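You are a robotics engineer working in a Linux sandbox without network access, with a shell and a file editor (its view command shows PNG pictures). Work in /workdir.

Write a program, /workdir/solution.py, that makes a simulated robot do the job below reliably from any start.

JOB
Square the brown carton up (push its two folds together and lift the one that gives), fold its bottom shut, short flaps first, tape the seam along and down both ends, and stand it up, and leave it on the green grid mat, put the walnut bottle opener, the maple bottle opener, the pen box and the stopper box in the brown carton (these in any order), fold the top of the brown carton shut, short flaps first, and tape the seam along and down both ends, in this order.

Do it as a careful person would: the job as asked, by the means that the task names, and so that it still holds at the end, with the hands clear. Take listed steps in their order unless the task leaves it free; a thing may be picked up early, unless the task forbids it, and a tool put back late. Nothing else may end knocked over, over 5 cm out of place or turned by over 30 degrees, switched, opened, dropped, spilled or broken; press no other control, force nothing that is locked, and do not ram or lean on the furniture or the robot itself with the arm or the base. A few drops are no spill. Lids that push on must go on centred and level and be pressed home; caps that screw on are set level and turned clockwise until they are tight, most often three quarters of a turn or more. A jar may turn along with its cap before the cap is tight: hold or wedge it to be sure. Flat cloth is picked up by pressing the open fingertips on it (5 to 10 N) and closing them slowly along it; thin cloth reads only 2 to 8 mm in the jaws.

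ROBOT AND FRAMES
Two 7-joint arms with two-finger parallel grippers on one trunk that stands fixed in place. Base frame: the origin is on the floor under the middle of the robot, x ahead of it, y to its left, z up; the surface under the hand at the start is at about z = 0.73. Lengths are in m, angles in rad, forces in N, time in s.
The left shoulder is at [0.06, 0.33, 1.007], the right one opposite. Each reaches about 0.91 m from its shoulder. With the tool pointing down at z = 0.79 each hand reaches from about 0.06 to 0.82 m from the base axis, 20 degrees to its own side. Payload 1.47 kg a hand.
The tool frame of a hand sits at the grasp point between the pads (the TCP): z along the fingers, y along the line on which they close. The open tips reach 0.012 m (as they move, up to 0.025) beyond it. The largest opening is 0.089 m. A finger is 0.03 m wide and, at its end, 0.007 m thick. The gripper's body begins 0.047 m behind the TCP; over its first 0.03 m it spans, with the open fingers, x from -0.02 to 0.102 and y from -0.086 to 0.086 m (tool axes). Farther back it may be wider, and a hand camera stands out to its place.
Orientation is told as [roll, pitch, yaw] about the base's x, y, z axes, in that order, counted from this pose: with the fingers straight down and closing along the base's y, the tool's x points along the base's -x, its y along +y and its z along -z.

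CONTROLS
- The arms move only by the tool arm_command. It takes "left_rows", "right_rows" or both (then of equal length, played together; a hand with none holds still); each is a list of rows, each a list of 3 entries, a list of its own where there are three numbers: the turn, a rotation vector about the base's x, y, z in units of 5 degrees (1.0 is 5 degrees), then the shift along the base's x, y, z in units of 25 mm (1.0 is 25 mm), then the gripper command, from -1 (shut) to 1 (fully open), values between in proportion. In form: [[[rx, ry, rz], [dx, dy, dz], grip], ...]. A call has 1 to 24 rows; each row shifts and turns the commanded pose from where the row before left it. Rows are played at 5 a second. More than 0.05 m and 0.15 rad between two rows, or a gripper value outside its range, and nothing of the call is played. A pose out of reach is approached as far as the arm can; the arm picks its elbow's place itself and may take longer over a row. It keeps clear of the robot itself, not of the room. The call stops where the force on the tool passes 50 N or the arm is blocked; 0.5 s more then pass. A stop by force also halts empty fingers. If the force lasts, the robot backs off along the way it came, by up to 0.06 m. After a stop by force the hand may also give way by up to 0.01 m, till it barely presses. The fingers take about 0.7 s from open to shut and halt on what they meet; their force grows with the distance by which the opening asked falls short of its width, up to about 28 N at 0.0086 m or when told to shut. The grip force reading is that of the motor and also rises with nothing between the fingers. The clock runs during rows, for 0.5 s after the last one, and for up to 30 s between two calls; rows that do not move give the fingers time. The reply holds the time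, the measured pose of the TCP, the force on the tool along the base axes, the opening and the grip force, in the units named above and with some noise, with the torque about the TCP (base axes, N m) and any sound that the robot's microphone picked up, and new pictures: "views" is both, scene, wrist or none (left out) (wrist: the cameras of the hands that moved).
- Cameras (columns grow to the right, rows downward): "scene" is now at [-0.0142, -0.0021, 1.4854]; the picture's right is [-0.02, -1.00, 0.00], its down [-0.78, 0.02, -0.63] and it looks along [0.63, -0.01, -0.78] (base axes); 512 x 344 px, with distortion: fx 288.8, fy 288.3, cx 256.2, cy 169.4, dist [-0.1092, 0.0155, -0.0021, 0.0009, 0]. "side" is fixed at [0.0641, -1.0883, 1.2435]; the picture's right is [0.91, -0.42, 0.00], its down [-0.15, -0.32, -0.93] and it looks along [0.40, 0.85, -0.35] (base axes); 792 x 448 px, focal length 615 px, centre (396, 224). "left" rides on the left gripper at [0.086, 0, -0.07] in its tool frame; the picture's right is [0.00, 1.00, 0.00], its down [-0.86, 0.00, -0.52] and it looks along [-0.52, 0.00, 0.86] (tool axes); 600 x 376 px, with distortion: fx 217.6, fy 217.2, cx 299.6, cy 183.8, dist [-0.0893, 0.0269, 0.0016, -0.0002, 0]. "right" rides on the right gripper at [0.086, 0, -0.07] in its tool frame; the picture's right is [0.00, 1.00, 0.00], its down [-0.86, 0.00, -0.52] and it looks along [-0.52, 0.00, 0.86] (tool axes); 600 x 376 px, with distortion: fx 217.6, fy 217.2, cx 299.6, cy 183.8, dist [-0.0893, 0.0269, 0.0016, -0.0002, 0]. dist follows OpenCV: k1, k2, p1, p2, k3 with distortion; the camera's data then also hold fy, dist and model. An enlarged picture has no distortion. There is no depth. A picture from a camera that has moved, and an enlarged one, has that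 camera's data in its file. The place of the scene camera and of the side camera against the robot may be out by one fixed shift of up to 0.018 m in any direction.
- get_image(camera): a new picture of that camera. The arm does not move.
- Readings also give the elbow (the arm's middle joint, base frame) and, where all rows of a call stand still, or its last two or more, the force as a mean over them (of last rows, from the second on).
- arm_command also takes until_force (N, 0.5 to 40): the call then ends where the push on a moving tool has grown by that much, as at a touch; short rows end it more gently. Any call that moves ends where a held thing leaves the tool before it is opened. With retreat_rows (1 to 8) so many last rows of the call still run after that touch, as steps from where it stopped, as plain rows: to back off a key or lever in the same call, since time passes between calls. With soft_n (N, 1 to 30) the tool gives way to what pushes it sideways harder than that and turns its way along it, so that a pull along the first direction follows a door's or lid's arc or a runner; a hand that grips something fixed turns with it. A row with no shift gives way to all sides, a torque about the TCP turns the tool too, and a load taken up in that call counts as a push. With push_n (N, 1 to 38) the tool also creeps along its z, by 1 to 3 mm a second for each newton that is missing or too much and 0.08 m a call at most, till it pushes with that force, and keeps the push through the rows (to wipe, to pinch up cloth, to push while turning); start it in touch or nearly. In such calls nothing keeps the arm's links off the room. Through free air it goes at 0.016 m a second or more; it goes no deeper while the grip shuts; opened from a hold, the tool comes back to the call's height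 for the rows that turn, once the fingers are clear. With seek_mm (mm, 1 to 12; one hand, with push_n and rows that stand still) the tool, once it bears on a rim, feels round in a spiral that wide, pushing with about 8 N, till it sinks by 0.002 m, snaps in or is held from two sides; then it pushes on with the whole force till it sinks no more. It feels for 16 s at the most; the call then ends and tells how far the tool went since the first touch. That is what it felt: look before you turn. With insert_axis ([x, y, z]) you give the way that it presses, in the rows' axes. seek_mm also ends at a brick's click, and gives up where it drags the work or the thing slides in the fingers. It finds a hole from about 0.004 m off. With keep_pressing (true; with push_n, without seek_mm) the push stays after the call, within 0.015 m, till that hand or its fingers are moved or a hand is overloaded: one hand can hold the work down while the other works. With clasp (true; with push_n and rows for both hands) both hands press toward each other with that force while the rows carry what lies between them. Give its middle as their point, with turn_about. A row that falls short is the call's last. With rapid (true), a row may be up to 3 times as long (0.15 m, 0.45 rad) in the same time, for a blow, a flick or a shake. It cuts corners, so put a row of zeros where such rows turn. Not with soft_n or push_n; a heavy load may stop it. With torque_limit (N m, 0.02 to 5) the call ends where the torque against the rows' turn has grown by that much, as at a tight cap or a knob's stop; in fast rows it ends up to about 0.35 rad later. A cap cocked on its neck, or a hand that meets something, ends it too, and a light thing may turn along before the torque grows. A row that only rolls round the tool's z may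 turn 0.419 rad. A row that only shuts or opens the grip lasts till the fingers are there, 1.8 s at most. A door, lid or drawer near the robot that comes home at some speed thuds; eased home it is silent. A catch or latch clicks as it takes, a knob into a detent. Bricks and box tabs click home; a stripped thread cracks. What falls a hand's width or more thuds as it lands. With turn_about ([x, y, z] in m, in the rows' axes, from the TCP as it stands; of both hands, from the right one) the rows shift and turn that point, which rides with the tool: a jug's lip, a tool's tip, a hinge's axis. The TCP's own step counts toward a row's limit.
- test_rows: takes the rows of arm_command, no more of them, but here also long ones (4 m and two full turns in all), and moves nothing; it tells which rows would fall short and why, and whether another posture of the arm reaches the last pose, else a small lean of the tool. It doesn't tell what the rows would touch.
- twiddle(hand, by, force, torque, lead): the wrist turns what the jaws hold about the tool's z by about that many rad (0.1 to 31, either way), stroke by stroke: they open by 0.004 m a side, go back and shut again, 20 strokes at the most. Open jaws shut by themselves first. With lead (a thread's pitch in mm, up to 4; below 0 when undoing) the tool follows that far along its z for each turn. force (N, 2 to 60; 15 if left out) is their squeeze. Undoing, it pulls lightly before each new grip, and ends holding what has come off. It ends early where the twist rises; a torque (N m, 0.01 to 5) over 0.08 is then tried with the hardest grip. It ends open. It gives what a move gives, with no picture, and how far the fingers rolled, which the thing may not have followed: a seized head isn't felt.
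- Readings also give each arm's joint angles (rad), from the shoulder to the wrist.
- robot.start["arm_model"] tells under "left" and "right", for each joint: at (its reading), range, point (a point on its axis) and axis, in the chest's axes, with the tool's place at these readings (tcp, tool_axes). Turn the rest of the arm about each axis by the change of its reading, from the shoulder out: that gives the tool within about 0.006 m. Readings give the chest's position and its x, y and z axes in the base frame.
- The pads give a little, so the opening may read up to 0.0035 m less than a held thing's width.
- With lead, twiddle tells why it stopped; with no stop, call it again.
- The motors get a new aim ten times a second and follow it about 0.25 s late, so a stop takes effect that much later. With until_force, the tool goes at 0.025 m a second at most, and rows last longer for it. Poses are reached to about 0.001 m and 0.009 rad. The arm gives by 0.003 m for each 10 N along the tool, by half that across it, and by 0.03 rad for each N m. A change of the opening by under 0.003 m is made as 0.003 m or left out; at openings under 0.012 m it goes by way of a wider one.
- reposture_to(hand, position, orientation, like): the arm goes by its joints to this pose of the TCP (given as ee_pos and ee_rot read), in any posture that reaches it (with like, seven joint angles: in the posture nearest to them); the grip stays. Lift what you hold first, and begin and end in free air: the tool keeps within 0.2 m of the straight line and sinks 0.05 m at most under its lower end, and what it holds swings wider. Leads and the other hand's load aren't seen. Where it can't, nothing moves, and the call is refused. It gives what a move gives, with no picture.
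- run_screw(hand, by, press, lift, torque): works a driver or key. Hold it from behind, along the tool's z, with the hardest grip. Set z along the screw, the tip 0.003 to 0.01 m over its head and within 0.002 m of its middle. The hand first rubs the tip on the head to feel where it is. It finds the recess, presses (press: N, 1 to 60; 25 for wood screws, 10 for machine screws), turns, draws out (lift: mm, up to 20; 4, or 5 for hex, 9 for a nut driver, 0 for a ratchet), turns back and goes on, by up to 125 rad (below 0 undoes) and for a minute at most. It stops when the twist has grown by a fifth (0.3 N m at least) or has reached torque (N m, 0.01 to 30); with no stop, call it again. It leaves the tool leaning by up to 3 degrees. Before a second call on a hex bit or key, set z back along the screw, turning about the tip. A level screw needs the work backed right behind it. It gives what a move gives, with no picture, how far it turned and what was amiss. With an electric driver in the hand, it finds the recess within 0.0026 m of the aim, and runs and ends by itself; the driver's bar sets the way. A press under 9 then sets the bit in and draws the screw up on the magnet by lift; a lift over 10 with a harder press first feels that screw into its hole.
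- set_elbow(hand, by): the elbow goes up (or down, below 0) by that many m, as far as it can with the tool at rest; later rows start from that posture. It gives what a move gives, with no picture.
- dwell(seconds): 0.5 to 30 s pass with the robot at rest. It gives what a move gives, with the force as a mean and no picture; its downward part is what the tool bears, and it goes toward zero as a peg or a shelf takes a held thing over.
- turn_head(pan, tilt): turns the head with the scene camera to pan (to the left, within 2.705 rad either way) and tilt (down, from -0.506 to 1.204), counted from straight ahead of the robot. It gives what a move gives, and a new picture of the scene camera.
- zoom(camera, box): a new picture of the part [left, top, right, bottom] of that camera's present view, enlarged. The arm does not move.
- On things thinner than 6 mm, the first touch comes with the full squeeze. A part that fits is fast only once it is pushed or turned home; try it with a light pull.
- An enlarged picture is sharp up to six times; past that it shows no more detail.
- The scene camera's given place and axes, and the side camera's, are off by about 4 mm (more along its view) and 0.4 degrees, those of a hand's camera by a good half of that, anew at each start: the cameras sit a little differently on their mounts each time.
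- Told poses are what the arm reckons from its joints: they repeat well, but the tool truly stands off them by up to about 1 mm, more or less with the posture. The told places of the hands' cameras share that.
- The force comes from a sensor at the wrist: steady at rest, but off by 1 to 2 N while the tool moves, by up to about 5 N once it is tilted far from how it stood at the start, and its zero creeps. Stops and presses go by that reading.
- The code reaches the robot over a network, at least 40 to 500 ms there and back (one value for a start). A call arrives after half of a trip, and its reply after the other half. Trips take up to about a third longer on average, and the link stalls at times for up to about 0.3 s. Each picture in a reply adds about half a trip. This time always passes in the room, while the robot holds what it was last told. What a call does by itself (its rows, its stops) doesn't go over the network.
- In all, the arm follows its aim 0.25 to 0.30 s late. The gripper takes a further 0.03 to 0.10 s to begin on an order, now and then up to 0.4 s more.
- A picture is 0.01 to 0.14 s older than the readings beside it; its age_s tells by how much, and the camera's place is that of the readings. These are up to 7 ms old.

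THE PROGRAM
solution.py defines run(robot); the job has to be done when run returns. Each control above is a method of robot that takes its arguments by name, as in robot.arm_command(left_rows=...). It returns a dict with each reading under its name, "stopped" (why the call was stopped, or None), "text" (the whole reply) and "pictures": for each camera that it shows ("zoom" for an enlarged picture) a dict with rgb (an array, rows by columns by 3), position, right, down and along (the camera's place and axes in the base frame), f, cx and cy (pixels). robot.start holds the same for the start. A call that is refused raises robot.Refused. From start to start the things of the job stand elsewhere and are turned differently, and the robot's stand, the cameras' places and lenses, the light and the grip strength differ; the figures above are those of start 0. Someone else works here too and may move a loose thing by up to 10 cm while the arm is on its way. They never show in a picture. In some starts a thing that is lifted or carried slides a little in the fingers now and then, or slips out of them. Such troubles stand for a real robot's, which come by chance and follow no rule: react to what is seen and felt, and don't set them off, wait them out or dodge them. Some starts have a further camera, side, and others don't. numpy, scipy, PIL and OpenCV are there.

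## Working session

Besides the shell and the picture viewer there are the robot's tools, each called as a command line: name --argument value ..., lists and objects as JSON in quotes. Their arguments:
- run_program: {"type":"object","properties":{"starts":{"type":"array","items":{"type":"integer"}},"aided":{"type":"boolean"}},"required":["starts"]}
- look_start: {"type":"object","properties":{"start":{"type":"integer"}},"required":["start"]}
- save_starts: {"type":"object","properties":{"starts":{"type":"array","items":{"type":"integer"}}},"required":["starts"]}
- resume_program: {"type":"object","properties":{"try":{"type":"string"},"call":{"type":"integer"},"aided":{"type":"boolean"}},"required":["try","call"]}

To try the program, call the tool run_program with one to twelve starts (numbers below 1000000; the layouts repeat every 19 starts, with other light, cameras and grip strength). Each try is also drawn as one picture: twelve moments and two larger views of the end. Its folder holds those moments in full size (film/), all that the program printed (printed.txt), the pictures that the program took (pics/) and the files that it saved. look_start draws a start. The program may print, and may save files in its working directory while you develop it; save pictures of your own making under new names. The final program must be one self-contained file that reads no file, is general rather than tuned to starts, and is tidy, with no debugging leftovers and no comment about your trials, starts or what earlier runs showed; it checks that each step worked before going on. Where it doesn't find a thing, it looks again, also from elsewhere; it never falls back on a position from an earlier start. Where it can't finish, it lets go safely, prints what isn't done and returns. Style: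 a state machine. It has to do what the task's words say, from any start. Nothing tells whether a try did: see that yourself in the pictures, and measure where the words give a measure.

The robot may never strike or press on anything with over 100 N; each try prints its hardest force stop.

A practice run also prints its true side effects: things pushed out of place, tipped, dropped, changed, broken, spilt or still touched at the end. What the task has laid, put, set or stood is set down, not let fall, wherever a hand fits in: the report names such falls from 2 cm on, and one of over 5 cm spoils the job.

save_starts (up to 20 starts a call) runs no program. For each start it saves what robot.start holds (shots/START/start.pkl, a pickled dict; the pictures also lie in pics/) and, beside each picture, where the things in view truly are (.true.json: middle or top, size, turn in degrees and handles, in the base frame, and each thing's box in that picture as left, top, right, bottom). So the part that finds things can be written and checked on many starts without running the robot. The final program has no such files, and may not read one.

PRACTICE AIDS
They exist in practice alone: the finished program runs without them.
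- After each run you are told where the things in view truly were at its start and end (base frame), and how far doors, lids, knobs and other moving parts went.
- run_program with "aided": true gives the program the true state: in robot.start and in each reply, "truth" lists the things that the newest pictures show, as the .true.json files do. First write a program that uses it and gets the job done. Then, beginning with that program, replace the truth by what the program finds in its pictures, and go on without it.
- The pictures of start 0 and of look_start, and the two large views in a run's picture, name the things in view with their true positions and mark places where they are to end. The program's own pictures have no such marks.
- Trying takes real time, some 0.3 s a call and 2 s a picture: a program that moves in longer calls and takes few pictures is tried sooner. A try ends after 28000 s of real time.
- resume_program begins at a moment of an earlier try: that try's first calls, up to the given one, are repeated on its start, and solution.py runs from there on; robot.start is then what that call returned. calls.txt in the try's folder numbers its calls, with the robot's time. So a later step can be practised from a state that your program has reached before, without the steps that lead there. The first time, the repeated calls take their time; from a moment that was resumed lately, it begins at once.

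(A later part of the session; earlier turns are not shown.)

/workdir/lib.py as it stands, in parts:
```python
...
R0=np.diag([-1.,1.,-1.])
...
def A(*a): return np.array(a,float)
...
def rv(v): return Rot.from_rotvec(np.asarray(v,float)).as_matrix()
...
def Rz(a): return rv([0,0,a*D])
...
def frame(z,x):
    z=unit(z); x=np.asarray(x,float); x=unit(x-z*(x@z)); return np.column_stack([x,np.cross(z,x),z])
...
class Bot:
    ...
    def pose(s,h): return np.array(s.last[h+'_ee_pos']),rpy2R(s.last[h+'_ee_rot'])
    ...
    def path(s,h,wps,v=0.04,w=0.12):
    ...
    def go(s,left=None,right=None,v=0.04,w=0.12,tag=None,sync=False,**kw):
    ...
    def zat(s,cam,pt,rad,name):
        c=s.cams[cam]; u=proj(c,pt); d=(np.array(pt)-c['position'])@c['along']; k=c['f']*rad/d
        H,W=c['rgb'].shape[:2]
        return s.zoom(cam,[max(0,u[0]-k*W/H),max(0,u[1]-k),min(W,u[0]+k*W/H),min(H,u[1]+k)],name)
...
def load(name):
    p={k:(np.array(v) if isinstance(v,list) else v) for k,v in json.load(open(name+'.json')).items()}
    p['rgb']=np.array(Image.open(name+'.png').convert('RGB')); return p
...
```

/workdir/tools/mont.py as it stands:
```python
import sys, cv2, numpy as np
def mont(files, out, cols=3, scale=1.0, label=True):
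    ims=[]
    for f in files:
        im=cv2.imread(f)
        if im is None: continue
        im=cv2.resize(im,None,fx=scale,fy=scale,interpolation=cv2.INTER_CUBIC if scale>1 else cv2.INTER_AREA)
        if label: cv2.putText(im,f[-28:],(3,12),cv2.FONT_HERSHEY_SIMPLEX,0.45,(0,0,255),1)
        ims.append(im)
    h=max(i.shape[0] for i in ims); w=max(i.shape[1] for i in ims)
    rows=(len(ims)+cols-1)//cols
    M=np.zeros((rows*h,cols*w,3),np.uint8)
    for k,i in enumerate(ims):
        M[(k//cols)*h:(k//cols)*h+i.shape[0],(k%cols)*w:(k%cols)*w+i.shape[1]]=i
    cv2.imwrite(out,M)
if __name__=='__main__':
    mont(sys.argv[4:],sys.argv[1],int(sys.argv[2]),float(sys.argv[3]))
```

View /workdir/tmp/m1.png

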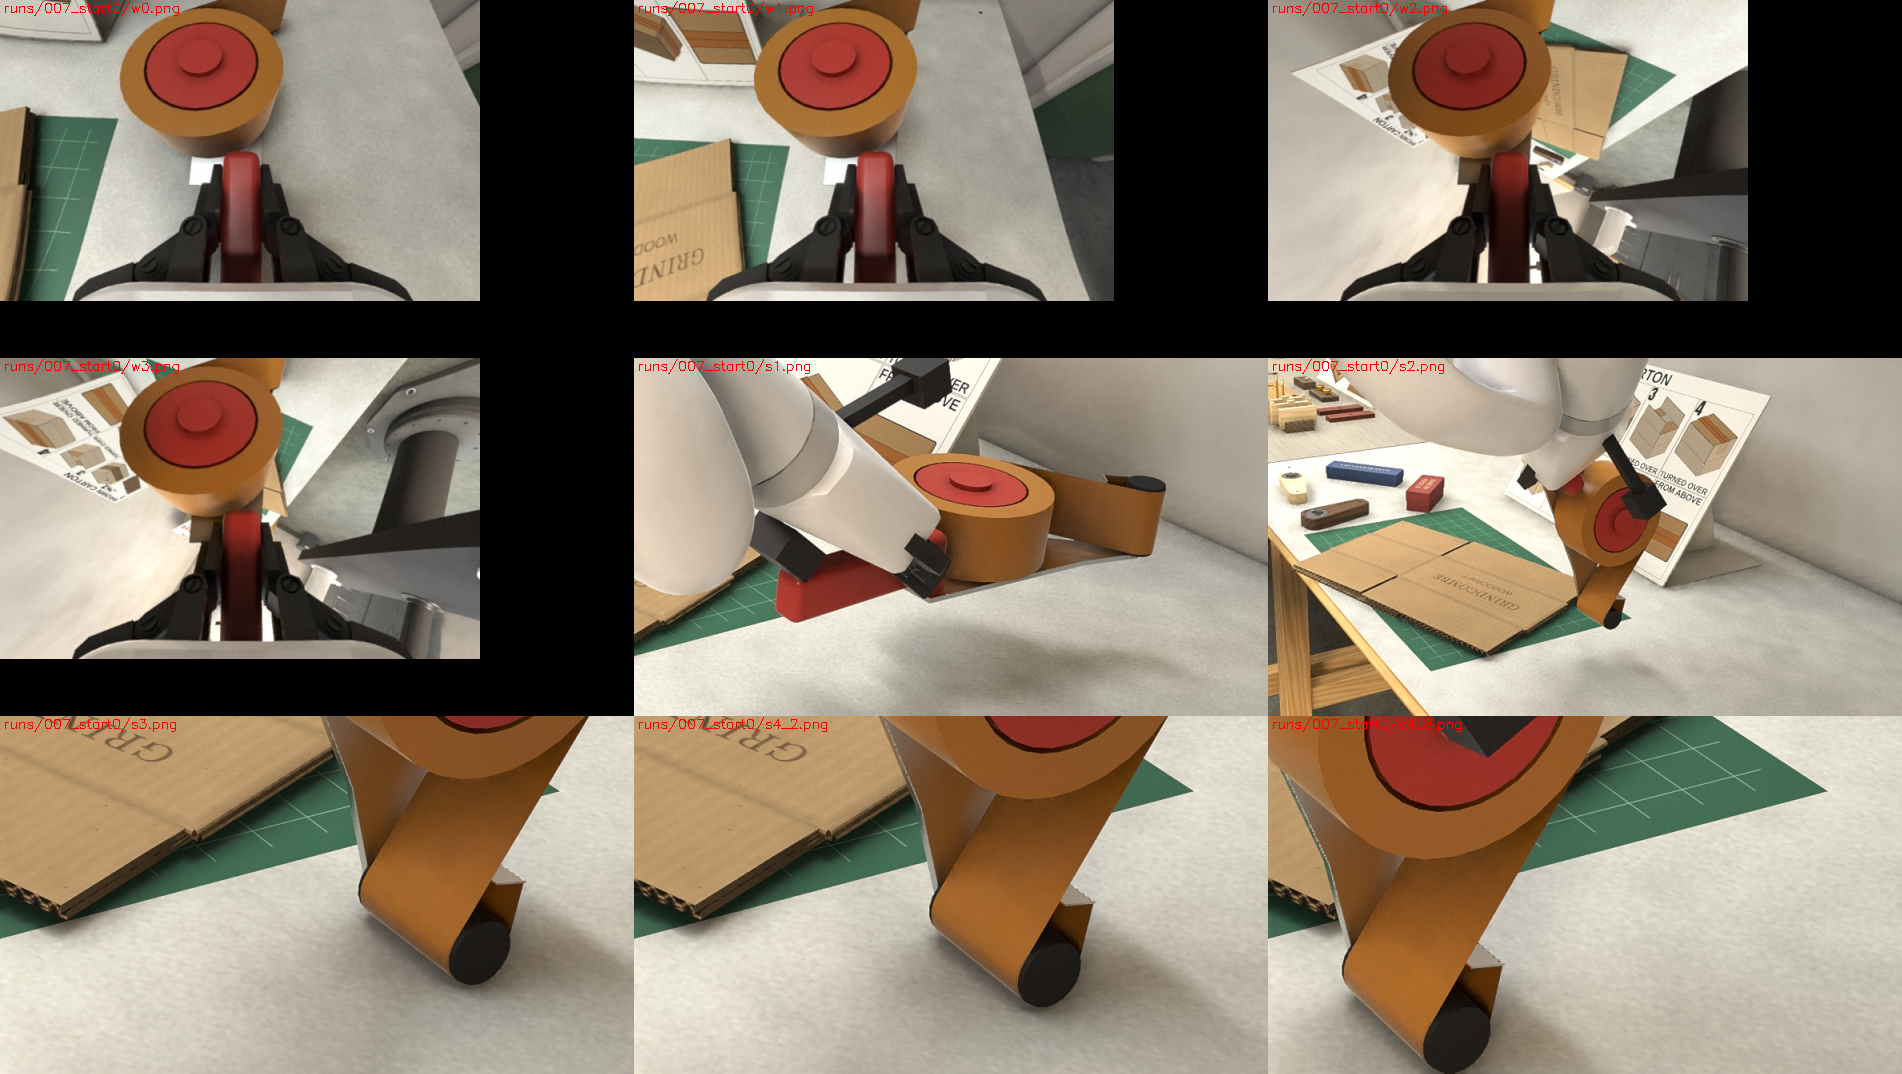

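```bash
cd /workdir; cat runs/007_start0/calls.txt | head -14 | tr '\n' ';'; cat > solution.py <<'E'
import sys; sys.path.insert(0,'/workdir')
from lib import *
import pickle
def run(robot):
    b=Bot(robot); b.cams=pickle.load(open('/workdir/shots/0/start.pkl','rb'))['pictures']
    be=50*D
    Rt=frame(A(np.sin(be),0,-np.cos(be)),A(0,0,1)); pt=A(-0.055,-0.017,0.005)   # tool in gun frame
    roller=A(0.141,-0.051,0)
    def gun(P,s,tilt):
        ez=A(0,0,1); Gm=np.column_stack([-ez,-s,np.cross(ez,s)]); Gm=rv(np.cross(ez,s)*tilt*D)@Gm
        return P+Gm@(pt-roller),Gm@Rt
    b.go(left=[(A(0.5,-0.04,0.78),R0,-1)])
    b.go(left=[(A(0.5,-0.04,0.75),)],v=0.002,until_force=3)
    b.go(left=[(b.cmd['left'][0]-A(0,0,0.003),)],tag='hold')
    s=Rz(21)@A(-1,0,0); P=A(0.586,-0.27,0.755)-0.09*s
    b.go(right=[gun(P+A(0,0,0.04),s,20)],tag='nose')
    b.go(right=[gun(P+A(0,0,0.01),s,20)],v=0.02)
    b.go(right=[gun(P+A(0,0,-0.01),s,20)],v=0.002,until_force=4,tag='touch')
    dz=b.pose('right')[0]-gun(P,s,20)[0]; print(dz)
    P=P+A(0,0,dz[2]-0.002)
    b.go(right=[gun(P,s,20),(None,None,None,3)],tag='press')
    c=P+0.06*s+A(0,0,0.02)
    b.zat('side',c,0.06,'s3')
    for i in range(1,9):
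        b.go(right=[gun(P+s*0.015*i,s,20)],v=0.005,tag=f'pull{i}')
        if i in(2,8): b.zat('side',c,0.06,f's4_{i}')
    P=P+s*0.12
    for t in (0,-20,-40,-50,-60):
        b.go(right=[gun(P,s,t)],w=0.05,tag=f'tilt{t}')
        if t<-30: b.zat('side',c,0.06,f's5_{-t}')
    b.go(right=[gun(P+0.02*s+A(0,0,0.02),s,t)],v=0.005,tag='off')
    b.zat('side',c,0.06,f's6')
    print(b.truth.get('red tape gun')); print([n for n in b.truth if 'tape' in n])
E
```

```text
1 4.2 s reposture_to;2 6.9 s arm_command;3 8.4 s arm_command;4 8.8 s get_image;5 11.9 s arm_command;6 12.3 s get_image;7 13.0 s zoom;8 16.0 s arm_command;9 21.7 s arm_command;10 22.1 s get_image;11 22.7 s zoom;12 24.6 s arm_command;13 27.5 s arm_command;14 29.2 s arm_command;
```

resume_program --try "007_start0" --call 10 --aided true

```text
start 0: the program ran to its end; ended at 64 s after 28 calls; force stops 0; side effects: carton left is still touched; tape gun is still touched; picture: runs/008_start0/film.png
truly, at the start (base frame, m): brown carton middle [0.532, -0.108, 0.732], turned -69.0 degrees; green grid mat top [0.588, -0.16, 0.73], turned -90.0 degrees; walnut bottle opener middle [0.511, 0.105, 0.741], turned 102.0 degrees; brown carton inside top [0.493, -0.123, 0.808], turned -69.0 degrees; maple bottle opener middle [0.489, 0.262, 0.741], turned -11.0 degrees; pen box middle [0.639, 0.276, 0.743], turned 44.0 degrees; stopper box middle [0.688, 0.111, 0.749], turned 45.0 degrees; brown carton back bottom flap middle [0.506, -0.279, 0.741], turned to 0.0 degrees (shut 90.0, open 0.0); brown carton right bottom flap middle [0.522, -0.31, 0.734], turned to -0.0 degrees (shut 90.0, open 0.0); brown carton back wall middle [0.586, -0.247, 0.741], turned to 178.0 degrees (shut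 90.0, open 0.0); brown carton front bottom flap middle [0.452, -0.139, 0.732], turned to 0.0 degrees (shut 90.0, open 0.0); brown carton left bottom flap middle [0.443, -0.105, 0.738], turned to 0.0 degrees (shut 90.0, open 0.0); brown carton right wall middle [0.599, -0.28, 0.734], turned to 2.0 degrees (shut 90.0, open 0.0); brown carton left wall middle [0.52, -0.075, 0.738], turned to 2.0 degrees (shut 90.0, open 0.0); brown carton back top flap middle [0.667, -0.216, 0.741], turned to 0.0 degrees (shut 90.0, open 0.0); brown carton right top flap middle [0.676, -0.25, 0.734], turned to -0.0 degrees (shut 90.0, open 0.0)
truly, at the end (base frame, m): brown carton middle [0.533, -0.108, 0.732], turned -69.0 degrees; green grid mat top [0.588, -0.16, 0.73], turned -90.0 degrees; walnut bottle opener middle [0.511, 0.105, 0.741], turned 102.0 degrees; brown carton inside top [0.493, -0.123, 0.808], turned -69.0 degrees; maple bottle opener middle [0.489, 0.262, 0.741], turned -11.0 degrees; pen box middle [0.639, 0.276, 0.743], turned 44.0 degrees; stopper box middle [0.688, 0.111, 0.749], turned 45.0 degrees; brown carton left wall middle [0.52, -0.075, 0.738], turned to 2.0 degrees (shut 90.0, open 0.0); red tape gun middle [0.622, -0.255, 0.885], turned -158.0 degrees; brown carton left bottom flap middle [0.443, -0.105, 0.738], turned to 0.0 degrees (shut 90.0, open 0.0); brown carton left top flap middle [0.597, -0.045, 0.738], turned to 0.0 degrees (shut 90.0, open 0.0); brown carton front bottom flap middle [0.452, -0.139, 0.732], turned to 0.1 degrees (shut 90.0, open 0.0); brown carton front top flap middle [0.613, -0.077, 0.732], turned to 0.1 degrees (shut 90.0, open 0.0); brown carton back wall middle [0.586, -0.248, 0.741], turned to 178.0 degrees (shut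 90.0, open 0.0); brown carton back top flap middle [0.667, -0.217, 0.741], turned to 0.4 degrees (shut 90.0, open 0.0); brown carton right wall middle [0.599, -0.281, 0.734], turned to 2.0 degrees (shut 90.0, open 0.0)
truly, parts that move: brown carton back bottom flap turns from 90 (shut) to 0 (open) degrees: 0 at the start, 0 to 0 on the way, 0 at the end; brown carton right bottom flap turns from 90 (shut) to 0 (open) degrees: -0 at the start, -0 to -0 on the way, -0 at the end; brown carton back wall turns from 90 (shut) to 0 (open) degrees: 178 at the start, 178 to 178 on the way, 178 at the end; brown carton front bottom flap turns from 90 (shut) to 0 (open) degrees: 0 at the start, 0 to 0.1 on the way, 0.1 at the end; brown carton left bottom flap turns from 90 (shut) to 0 (open) degrees: 0 at the start, 0 to 0 on the way, 0 at the end; brown carton right wall turns from 90 (shut) to 0 (open) degrees: 2 at the start, 2 to 2 on the way, 2 at the end; brown carton left wall turns from 90 (shut) to 0 (open) degrees: 2 at the start, 2 to 2 on the way, 2 at the end; brown carton back top flap turns from 90 (shut) to 0 (open) degrees: 0 at the start, 0 to 0.5 on the way, 0.4 at the end
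0.6258 -0.2607  0.9499] F[0.9, 0.8, 2.2] w0.0221
[40.7] pull2 | l [ 0.501  -0.0409  0.7633] F[0.1, 0.4, 1.5] w0.0000 | r [ 0.6119 -0.2661  0.95  ] F[1.0, 0.8, 2.6] w0.0221
[42.9] pull3 | l [ 0.501  -0.0409  0.7634] F[0.1, 0.4, 1.8] w0.0000 | r [ 0.5975 -0.2717  0.9504] F[0.6, 1.1, 2.5] w0.0221
[44.4] pull4 | l [ 0.501  -0.0409  0.7633] F[-0.1, 0.5, 1.9] w0.0000 | r [ 0.5829 -0.2769  0.9501] F[1.0, 0.6, 3.2] w0.0221
[45.9] pull5 | l [ 0.501  -0.0409  0.7633] F[0.1, 0.5, 1.8] w0.0000 | r [ 0.5696 -0.2823  0.95  ] F[0.7, 0.7, 2.7] w0.0221
[47.4] pull6 | l [ 0.501  -0.0409  0.7633] F[0.1, 0.4, 1.7] w0.0000 | r [ 0.5554 -0.2878  0.9501] F[0.8, 1.0, 2.5] w0.0221
[48.9] pull7 | l [ 0.501  -0.0409  0.7634] F[0.2, 0.6, 2.0] w0.0000 | r [ 0.5409 -0.2933  0.9502] F[0.7, 0.8, 2.7] w0.0221
[50.3] pull8 | l [ 0.501  -0.0409  0.7633] F[0.0, 0.4, 1.9] w0.0000 | r [ 0.5271 -0.2986  0.9501] F[0.5, 1.2, 2.8] w0.0221
[53.4] tilt0 | l [ 0.501  -0.0409  0.7634] F[0.0, 0.4, 2.3] w0.0000 | r [ 0.5903 -0.2741  0.9505] F[-0.8, 0.8, 3.8] w0.0221
   off right [-0.0093 -0.0031  0.004 ]
[55.7] tilt-20 | l [ 0.5008 -0.0409  0.7633] F[-0.4, 0.4, 2.2] w0.0000 | r [ 0.6429 -0.253   0.9292] F[0.0, 0.6, 3.4] w0.0221 right hand out of reach, approached as far as the arm can: row 7 (row 7: the arm is stretched; short by 0.006 
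   off right [-0.0596 -0.0215  0.047 ]
[56.8] tilt-40 | l [ 0.501  -0.041   0.7638] F[-0.5, 0.5, 2.4] w0.0000 | r [ 0.6421 -0.2524  0.928 ] F[0.2, 1.2, 4.1] w0.0221 right hand out of reach, approached as far as the arm can: row 1 (row 1: the arm is stretched; short by 0.009 
   off right [-0.0787 -0.0286  0.0736]
[58.7] tilt-50 | l [ 0.5009 -0.041   0.7637] F[-0.3, 0.5, 2.7] w0.0000 | r [ 0.6417 -0.2524  0.9262] F[-0.7, 0.9, 4.3] w0.0221 right hand out of reach, approached as far as the arm can: row 1 (row 1: the arm is stretched; short by 0.008 
   off right [-0.0927 -0.0339  0.1049]
[60.8] tilt-60 | l [ 0.501 -0.041  0.764] F[-0.2, 0.4, 3.1] w0.0000 | r [ 0.6414 -0.2524  0.9261] F[0.6, 1.0, 5.8] w0.0221 right hand out of reach, approached as far as the arm can: row 1 (row 1: the arm is stretched; short by 0.008 
   off right [-0.0894 -0.0339  0.102 ]
[63.6] off | l [ 0.5007 -0.0409  0.763 ] F[-0.9, 0.9, 1.4] w0.0000 | r [ 0.6261 -0.2596  0.9432] F[-1.0, 1.1, -4.8] w0.0221
{'name': 'red tape gun', 'centre': [0.622, -0.255, 0.885], 'size': [0.307, 0.125, 0.058], 'yaw': -158.0, 'tilt': 90, 'foot_top_z': [0.72, 1.051], 'handles': [[0.636, -0.249, 0.979]]}
['red tape gun']
```

```bash
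cd /workdir; R=$(ls -d runs/* | tail -1); head -8 $R/printed.txt; python3 tools/mont.py tmp/m1.png 3 0.8 $R/s*.png
```

```text
[28.1]  | l [ 0.5008 -0.0409  0.763 ] F[-0.3, 0.9, 0.5] w0.0000 | r [ 0.5512 -0.4542  0.9879] F[0.4, 0.1, -4.1] w0.0221 stopped in row 11 (left hand): touch's line, as far along as t
[29.3] hold | l [ 0.5008 -0.0408  0.7627] F[-1.0, 1.1, 4.1] w0.0000 | r [ 0.5511 -0.4542  0.9879] F[0.5, 0.3, -4.1] w0.0221
[31.5] nose | l [ 0.5008 -0.0409  0.7627] F[-0.9, 1.2, 4.4] w0.0000 | r [ 0.639  -0.254   0.9898] F[-0.7, 0.8, -3.9] w0.0221
[35.2] touch | l [ 0.5009 -0.0409  0.7629] F[-0.2, 0.9, 0.5] w0.0000 | r [ 0.6391 -0.2548  0.9505] F[0.1, 0.7, -2.1] w0.0221 stopped in row 8 (right hand): touch's line, as far along as t
[ 0.      0.0002 -0.0003]
[36.9] press | l [ 0.501  -0.0409  0.7632] F[-0.1, 0.7, 1.0] w0.0000 | r [ 0.6394 -0.2552  0.95  ] F[0.2, 0.5, 1.0] w0.0221
[39.2] pull1 | l [ 0.501  -0.0409  0.7633] F[0.0, 0.6, 1.5] w0.0000 | r [ 0.6258 -0.2607  0.9499] F[0.9, 0.8, 2.2] w0.0221
[40.7] pull2 | l [ 0.501  -0.0409  0.7633] F[0.1, 0.4, 1.5] w0.0000 | r [ 0.6119 -0.2661  0.95  ] F[1.0, 0.8, 2.6] w0.0221
```

View /workdir/tmp/m1.png

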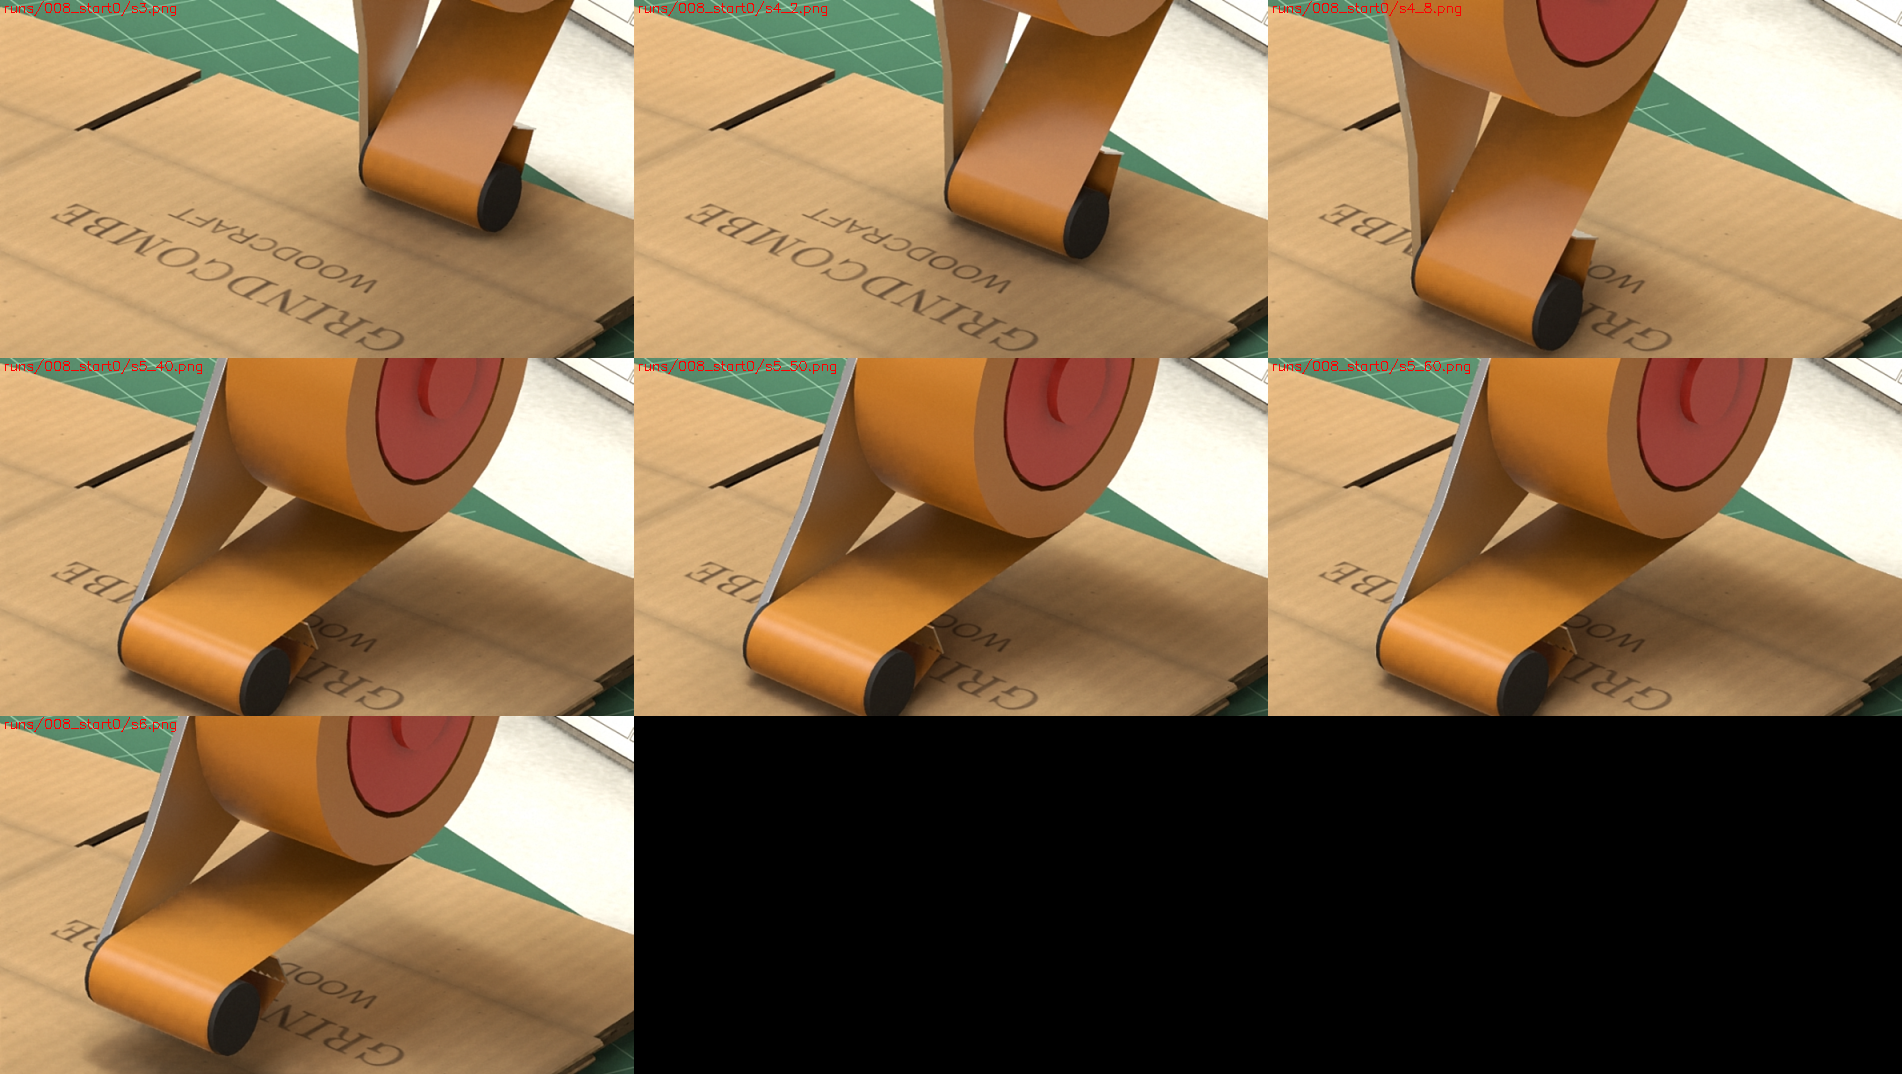

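```bash
cd /workdir; cat > solution.py <<'E'
import sys; sys.path.insert(0,'/workdir')
from lib import *
import pickle
def run(robot):
    b=Bot(robot); b.cams=pickle.load(open('/workdir/shots/0/start.pkl','rb'))['pictures']
    be=50*D
    Rt=frame(A(np.sin(be),0,-np.cos(be)),A(0,0,1)); pt=A(-0.055,-0.017,0.005)   # tool in gun frame
    roller=A(0.141,-0.051,0)
    def gun(P,s,tilt):
        ez=A(0,0,1); Gm=np.column_stack([-ez,-s,np.cross(ez,s)]); Gm=rv(np.cross(ez,s)*tilt*D)@Gm
        return P+Gm@(pt-roller),Gm@Rt
    b.go(left=[(A(0.4,0.3,1.0),R0,-1)])
    s=Rz(21)@A(-1,0,0); P=A(0.52,-0.075,0.752)-0.005*s
    b.go(right=[gun(P+A(0,0,0.04),s,0)],tag='nose')
    b.go(right=[gun(P+A(0,0,0.01),s,0)],v=0.02)
    b.go(right=[gun(P+A(0,0,-0.01),s,0)],v=0.002,until_force=4,tag='touch')
    dz=b.pose('right')[0]-gun(P,s,0)[0]; print(dz)
    P=P+A(0,0,dz[2]-0.003)
    b.go(right=[gun(P,s,0),(None,None,None,5)],tag='press')
    c=P+0.02*s+A(0,0,0.02)
    b.zat('side',c,0.06,'s3')
    for i in range(1,6):
        b.go(right=[gun(P+s*0.01*i,s,0)],v=0.003,tag=f'pull{i}')
        if i in(2,5): b.zat('side',c,0.06,f's4_{i}')
    b.go(right=[gun(P+s*0.05+A(0,0,0.02),s,0)],v=0.005,tag='off')
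    b.zat('side',c,0.06,f's5')
    s=Rz(21)@A(0,1,0); P=A(0.586,-0.247,0.755)-0.04*s
    b.go(right=[gun(P+A(0,0,0.05),s,0)],tag='nose')
    b.go(right=[gun(P+A(0,0,0.03),s,-48)],tag='nose')
    b.go(right=[gun(P+A(0,0,0.01),s,-48)],v=0.02)
    b.go(right=[gun(P+A(0,0,-0.01),s,-48)],v=0.002,until_force=4,tag='touch')
    dz=b.pose('right')[0]-gun(P,s,-48)[0]; print(dz)
    P=P+A(0,0,dz[2]-0.005)
    b.go(right=[gun(P,s,-48),(None,None,None,5)],tag='press')
    c=P+0.02*s+A(0,0,0.02)
    b.zat('scene',c,0.1,'s6')
    b.go(right=[gun(P,s,-30),gun(P,s,-10)],w=0.05,tag='tilt')
    for i in range(1,4):
        b.go(right=[gun(P+s*0.02*i,s,-10)],v=0.003,tag=f'pull{i}')
    b.zat('scene',c,0.1,'s7');b.zat('side',c,0.06,'s8')
E
```

```text
(no output)
```

resume_program --try "007_start0" --call 10 --aided true

```text
start 0: the program ran to its end; ended at 70 s after 27 calls; force stops 0; side effects: tape gun is still touched; picture: runs/009_start0/film.png
truly, at the start (base frame, m): brown carton middle [0.532, -0.108, 0.732], turned -69.0 degrees; green grid mat top [0.588, -0.16, 0.73], turned -90.0 degrees; walnut bottle opener middle [0.511, 0.105, 0.741], turned 102.0 degrees; brown carton inside top [0.493, -0.123, 0.808], turned -69.0 degrees; maple bottle opener middle [0.489, 0.262, 0.741], turned -11.0 degrees; pen box middle [0.639, 0.276, 0.743], turned 44.0 degrees; stopper box middle [0.688, 0.111, 0.749], turned 45.0 degrees; brown carton back bottom flap middle [0.506, -0.279, 0.741], turned to 0.0 degrees (shut 90.0, open 0.0); brown carton right bottom flap middle [0.522, -0.31, 0.734], turned to -0.0 degrees (shut 90.0, open 0.0); brown carton back wall middle [0.586, -0.247, 0.741], turned to 178.0 degrees (shut 90.0, open 0.0); brown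 carton front bottom flap middle [0.452, -0.139, 0.732], turned to 0.0 degrees (shut 90.0, open 0.0); brown carton left bottom flap middle [0.443, -0.105, 0.738], turned to 0.0 degrees (shut 90.0, open 0.0); brown carton right wall middle [0.599, -0.28, 0.734], turned to 2.0 degrees (shut 90.0, open 0.0); brown carton left wall middle [0.52, -0.075, 0.738], turned to 2.0 degrees (shut 90.0, open 0.0); brown carton back top flap middle [0.667, -0.216, 0.741], turned to 0.0 degrees (shut 90.0, open 0.0); brown carton right top flap middle [0.676, -0.25, 0.734], turned to -0.0 degrees (shut 90.0, open 0.0)
truly, at the end (base frame, m): brown carton middle [0.532, -0.108, 0.736], turned -69.0 degrees; green grid mat top [0.588, -0.16, 0.73], turned -90.0 degrees; walnut bottle opener middle [0.511, 0.105, 0.741], turned 102.0 degrees; brown carton inside top [0.494, -0.125, 0.812], turned -69.0 degrees; maple bottle opener middle [0.489, 0.262, 0.741], turned -11.0 degrees; pen box middle [0.639, 0.276, 0.743], turned 44.0 degrees; stopper box middle [0.688, 0.111, 0.749], turned 45.0 degrees; red tape gun middle [0.605, -0.296, 0.884], turned 116.0 degrees; brown carton back wall middle [0.586, -0.248, 0.739], turned to 178.0 degrees (shut 90.0, open 0.0); brown carton right wall middle [0.599, -0.28, 0.732], turned to 2.0 degrees (shut 90.0, open 0.0); brown carton back bottom flap middle [0.506, -0.279, 0.739], turned to 0.0 degrees (shut 90.0, open 0.0); brown carton right bottom flap middle [0.522, -0.31, 0.732], turned to 0.0 degrees (shut 90.0, open 0.0); brown carton back top flap middle [0.667, -0.217, 0.739], turned to 0.0 degrees (shut 90.0, open 0.0); brown carton front bottom flap middle [0.452, -0.139, 0.736], turned to 0.0 degrees (shut 90.0, open 0.0); brown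 carton front top flap middle [0.613, -0.077, 0.736], turned to 0.0 degrees (shut 90.0, open 0.0); brown carton left wall middle [0.52, -0.075, 0.743], turned to 2.0 degrees (shut 90.0, open 0.0)
truly, parts that move: brown carton back bottom flap turns from 90 (shut) to 0 (open) degrees: 0 at the start, 0 to 0 on the way, 0 at the end; brown carton right bottom flap turns from 90 (shut) to 0 (open) degrees: -0 at the start, -0 to -0 on the way, 0 at the end; brown carton back wall turns from 90 (shut) to 0 (open) degrees: 178 at the start, 178 to 178 on the way, 178 at the end; brown carton front bottom flap turns from 90 (shut) to 0 (open) degrees: 0 at the start, 0 to 0 on the way, 0 at the end; brown carton left bottom flap turns from 90 (shut) to 0 (open) degrees: 0 at the start, 0 to 0 on the way, 0 at the end; brown carton right wall turns from 90 (shut) to 0 (open) degrees: 2 at the start, 2 to 2 on the way, 2 at the end; brown carton left wall turns from 90 (shut) to 0 (open) degrees: 2 at the start, 2 to 2 on the way, 2 at the end; brown carton back top flap turns from 90 (shut) to 0 (open) degrees: 0 at the start, 0 to 0 on the way, 0 at the end
[26.8] nose | l [0.4    0.2999 0.9998] F[0.2, 0.5, -0.3] w0.0000 | r [ 0.5597 -0.0664  0.987 ] F[0.2, 0.1, -4.3] w0.0221
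[30.5] touch | l [0.3999 0.2999 0.9999] F[-0.1, 0.4, 0.0] w0.0000 | r [ 0.5585 -0.0659  0.9489] F[-0.2, 0.6, -2.7] w0.0221 stopped in row 8 (right hand): touch's line, as far along as t
[ 0.0003 -0.0002  0.0009]
[32.6] press | l [0.3999 0.3    0.9999] F[0.0, 0.5, 0.0] w0.0000 | r [ 0.5589 -0.0657  0.9486] F[-0.1, 0.8, 2.5] w0.0221
[35.0] pull1 | l [0.3998 0.3    0.9999] F[0.3, 0.9, 0.1] w0.0000 | r [ 0.5495 -0.069   0.9487] F[0.4, 1.3, 3.3] w0.0221
[36.7] pull2 | l [0.3998 0.2999 0.9999] F[0.3, 0.8, 0.4] w0.0000 | r [ 0.5407 -0.0729  0.9485] F[0.3, 1.1, 3.2] w0.0221
[39.1] pull3 | l [0.3999 0.2999 0.9999] F[0.4, 1.0, 0.4] w0.0000 | r [ 0.5314 -0.0764  0.9488] F[0.4, 1.1, 2.8] w0.0221
[40.8] pull4 | l [0.3998 0.3    0.9999] F[0.2, 0.9, 0.4] w0.0000 | r [ 0.5223 -0.08    0.9487] F[0.4, 1.4, 2.9] w0.0221
[42.5] pull5 | l [0.3998 0.3    0.9999] F[0.2, 0.8, 0.3] w0.0000 | r [ 0.5136 -0.0834  0.9486] F[0.5, 1.3, 3.3] w0.0221
[44.9] off | l [0.3999 0.2999 0.9999] F[0.3, 1.0, 0.4] w0.0000 | r [ 0.5123 -0.0837  0.9658] F[-0.5, 0.7, -4.4] w0.0221
[49.4] nose | l [0.3999 0.2999 0.9998] F[0.1, 0.7, 0.2] w0.0000 | r [ 0.6083 -0.317   1.0006] F[0.5, -0.5, -3.7] w0.0221
[51.8] nose | l [0.4    0.2998 0.9998] F[0.0, 0.1, 0.0] w0.0000 | r [ 0.6577 -0.4427  0.8905] F[-0.1, 0.2, -4.6] w0.0221
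[55.0] touch | l [0.3999 0.2999 0.9997] F[-0.5, 0.3, -0.1] w0.0000 | r [ 0.6575 -0.4433  0.8652] F[0.2, 0.7, -2.7] w0.0221 stopped in row 6 (right hand): touch's line, as far along as t
[0.0015 0.0001 0.0043]
[57.1] press | l [0.3998 0.3    0.9998] F[-0.4, 0.3, -0.1] w0.0000 | r [ 0.6571 -0.4438  0.8648] F[1.4, -0.1, 4.3] w0.0221
[61.4] tilt | l [0.4    0.2998 0.9998] F[-0.4, 0.3, -0.2] w0.0000 | r [ 0.6189 -0.3494  0.9405] F[0.3, -0.4, -3.0] w0.0221
[63.7] pull1 | l [0.4    0.2999 0.9997] F[-0.4, 0.4, -0.2] w0.0000 | r [ 0.6119 -0.3299  0.9412] F[0.3, -0.1, -3.3] w0.0221
[66.0] pull2 | l [0.4    0.2999 0.9997] F[-0.3, 0.5, -0.1] w0.0000 | r [ 0.605  -0.3108  0.9418] F[0.6, -0.4, -2.9] w0.0221
[68.3] pull3 | l [0.3999 0.3    0.9997] F[-0.1, 0.4, 0.0] w0.0000 | r [ 0.5981 -0.2923  0.9418] F[0.9, -0.4, 0.0] w0.0221
```

```bash
cd /workdir; R=$(ls -d runs/* | tail -1); head -8 $R/printed.txt | cut -d'|' -f1,3; python3 tools/mont.py tmp/m1.png 3 0.7 $R/s*.png
```

```text
[26.8] nose | r [ 0.5597 -0.0664  0.987 ] F[0.2, 0.1, -4.3] w0.0221
[30.5] touch | r [ 0.5585 -0.0659  0.9489] F[-0.2, 0.6, -2.7] w0.0221 stopped in row 8 (right hand): touch's line, as far along as t
[ 0.0003 -0.0002  0.0009]
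[32.6] press | r [ 0.5589 -0.0657  0.9486] F[-0.1, 0.8, 2.5] w0.0221
[35.0] pull1 | r [ 0.5495 -0.069   0.9487] F[0.4, 1.3, 3.3] w0.0221
[36.7] pull2 | r [ 0.5407 -0.0729  0.9485] F[0.3, 1.1, 3.2] w0.0221
[39.1] pull3 | r [ 0.5314 -0.0764  0.9488] F[0.4, 1.1, 2.8] w0.0221
[40.8] pull4 | r [ 0.5223 -0.08    0.9487] F[0.4, 1.4, 2.9] w0.0221
```

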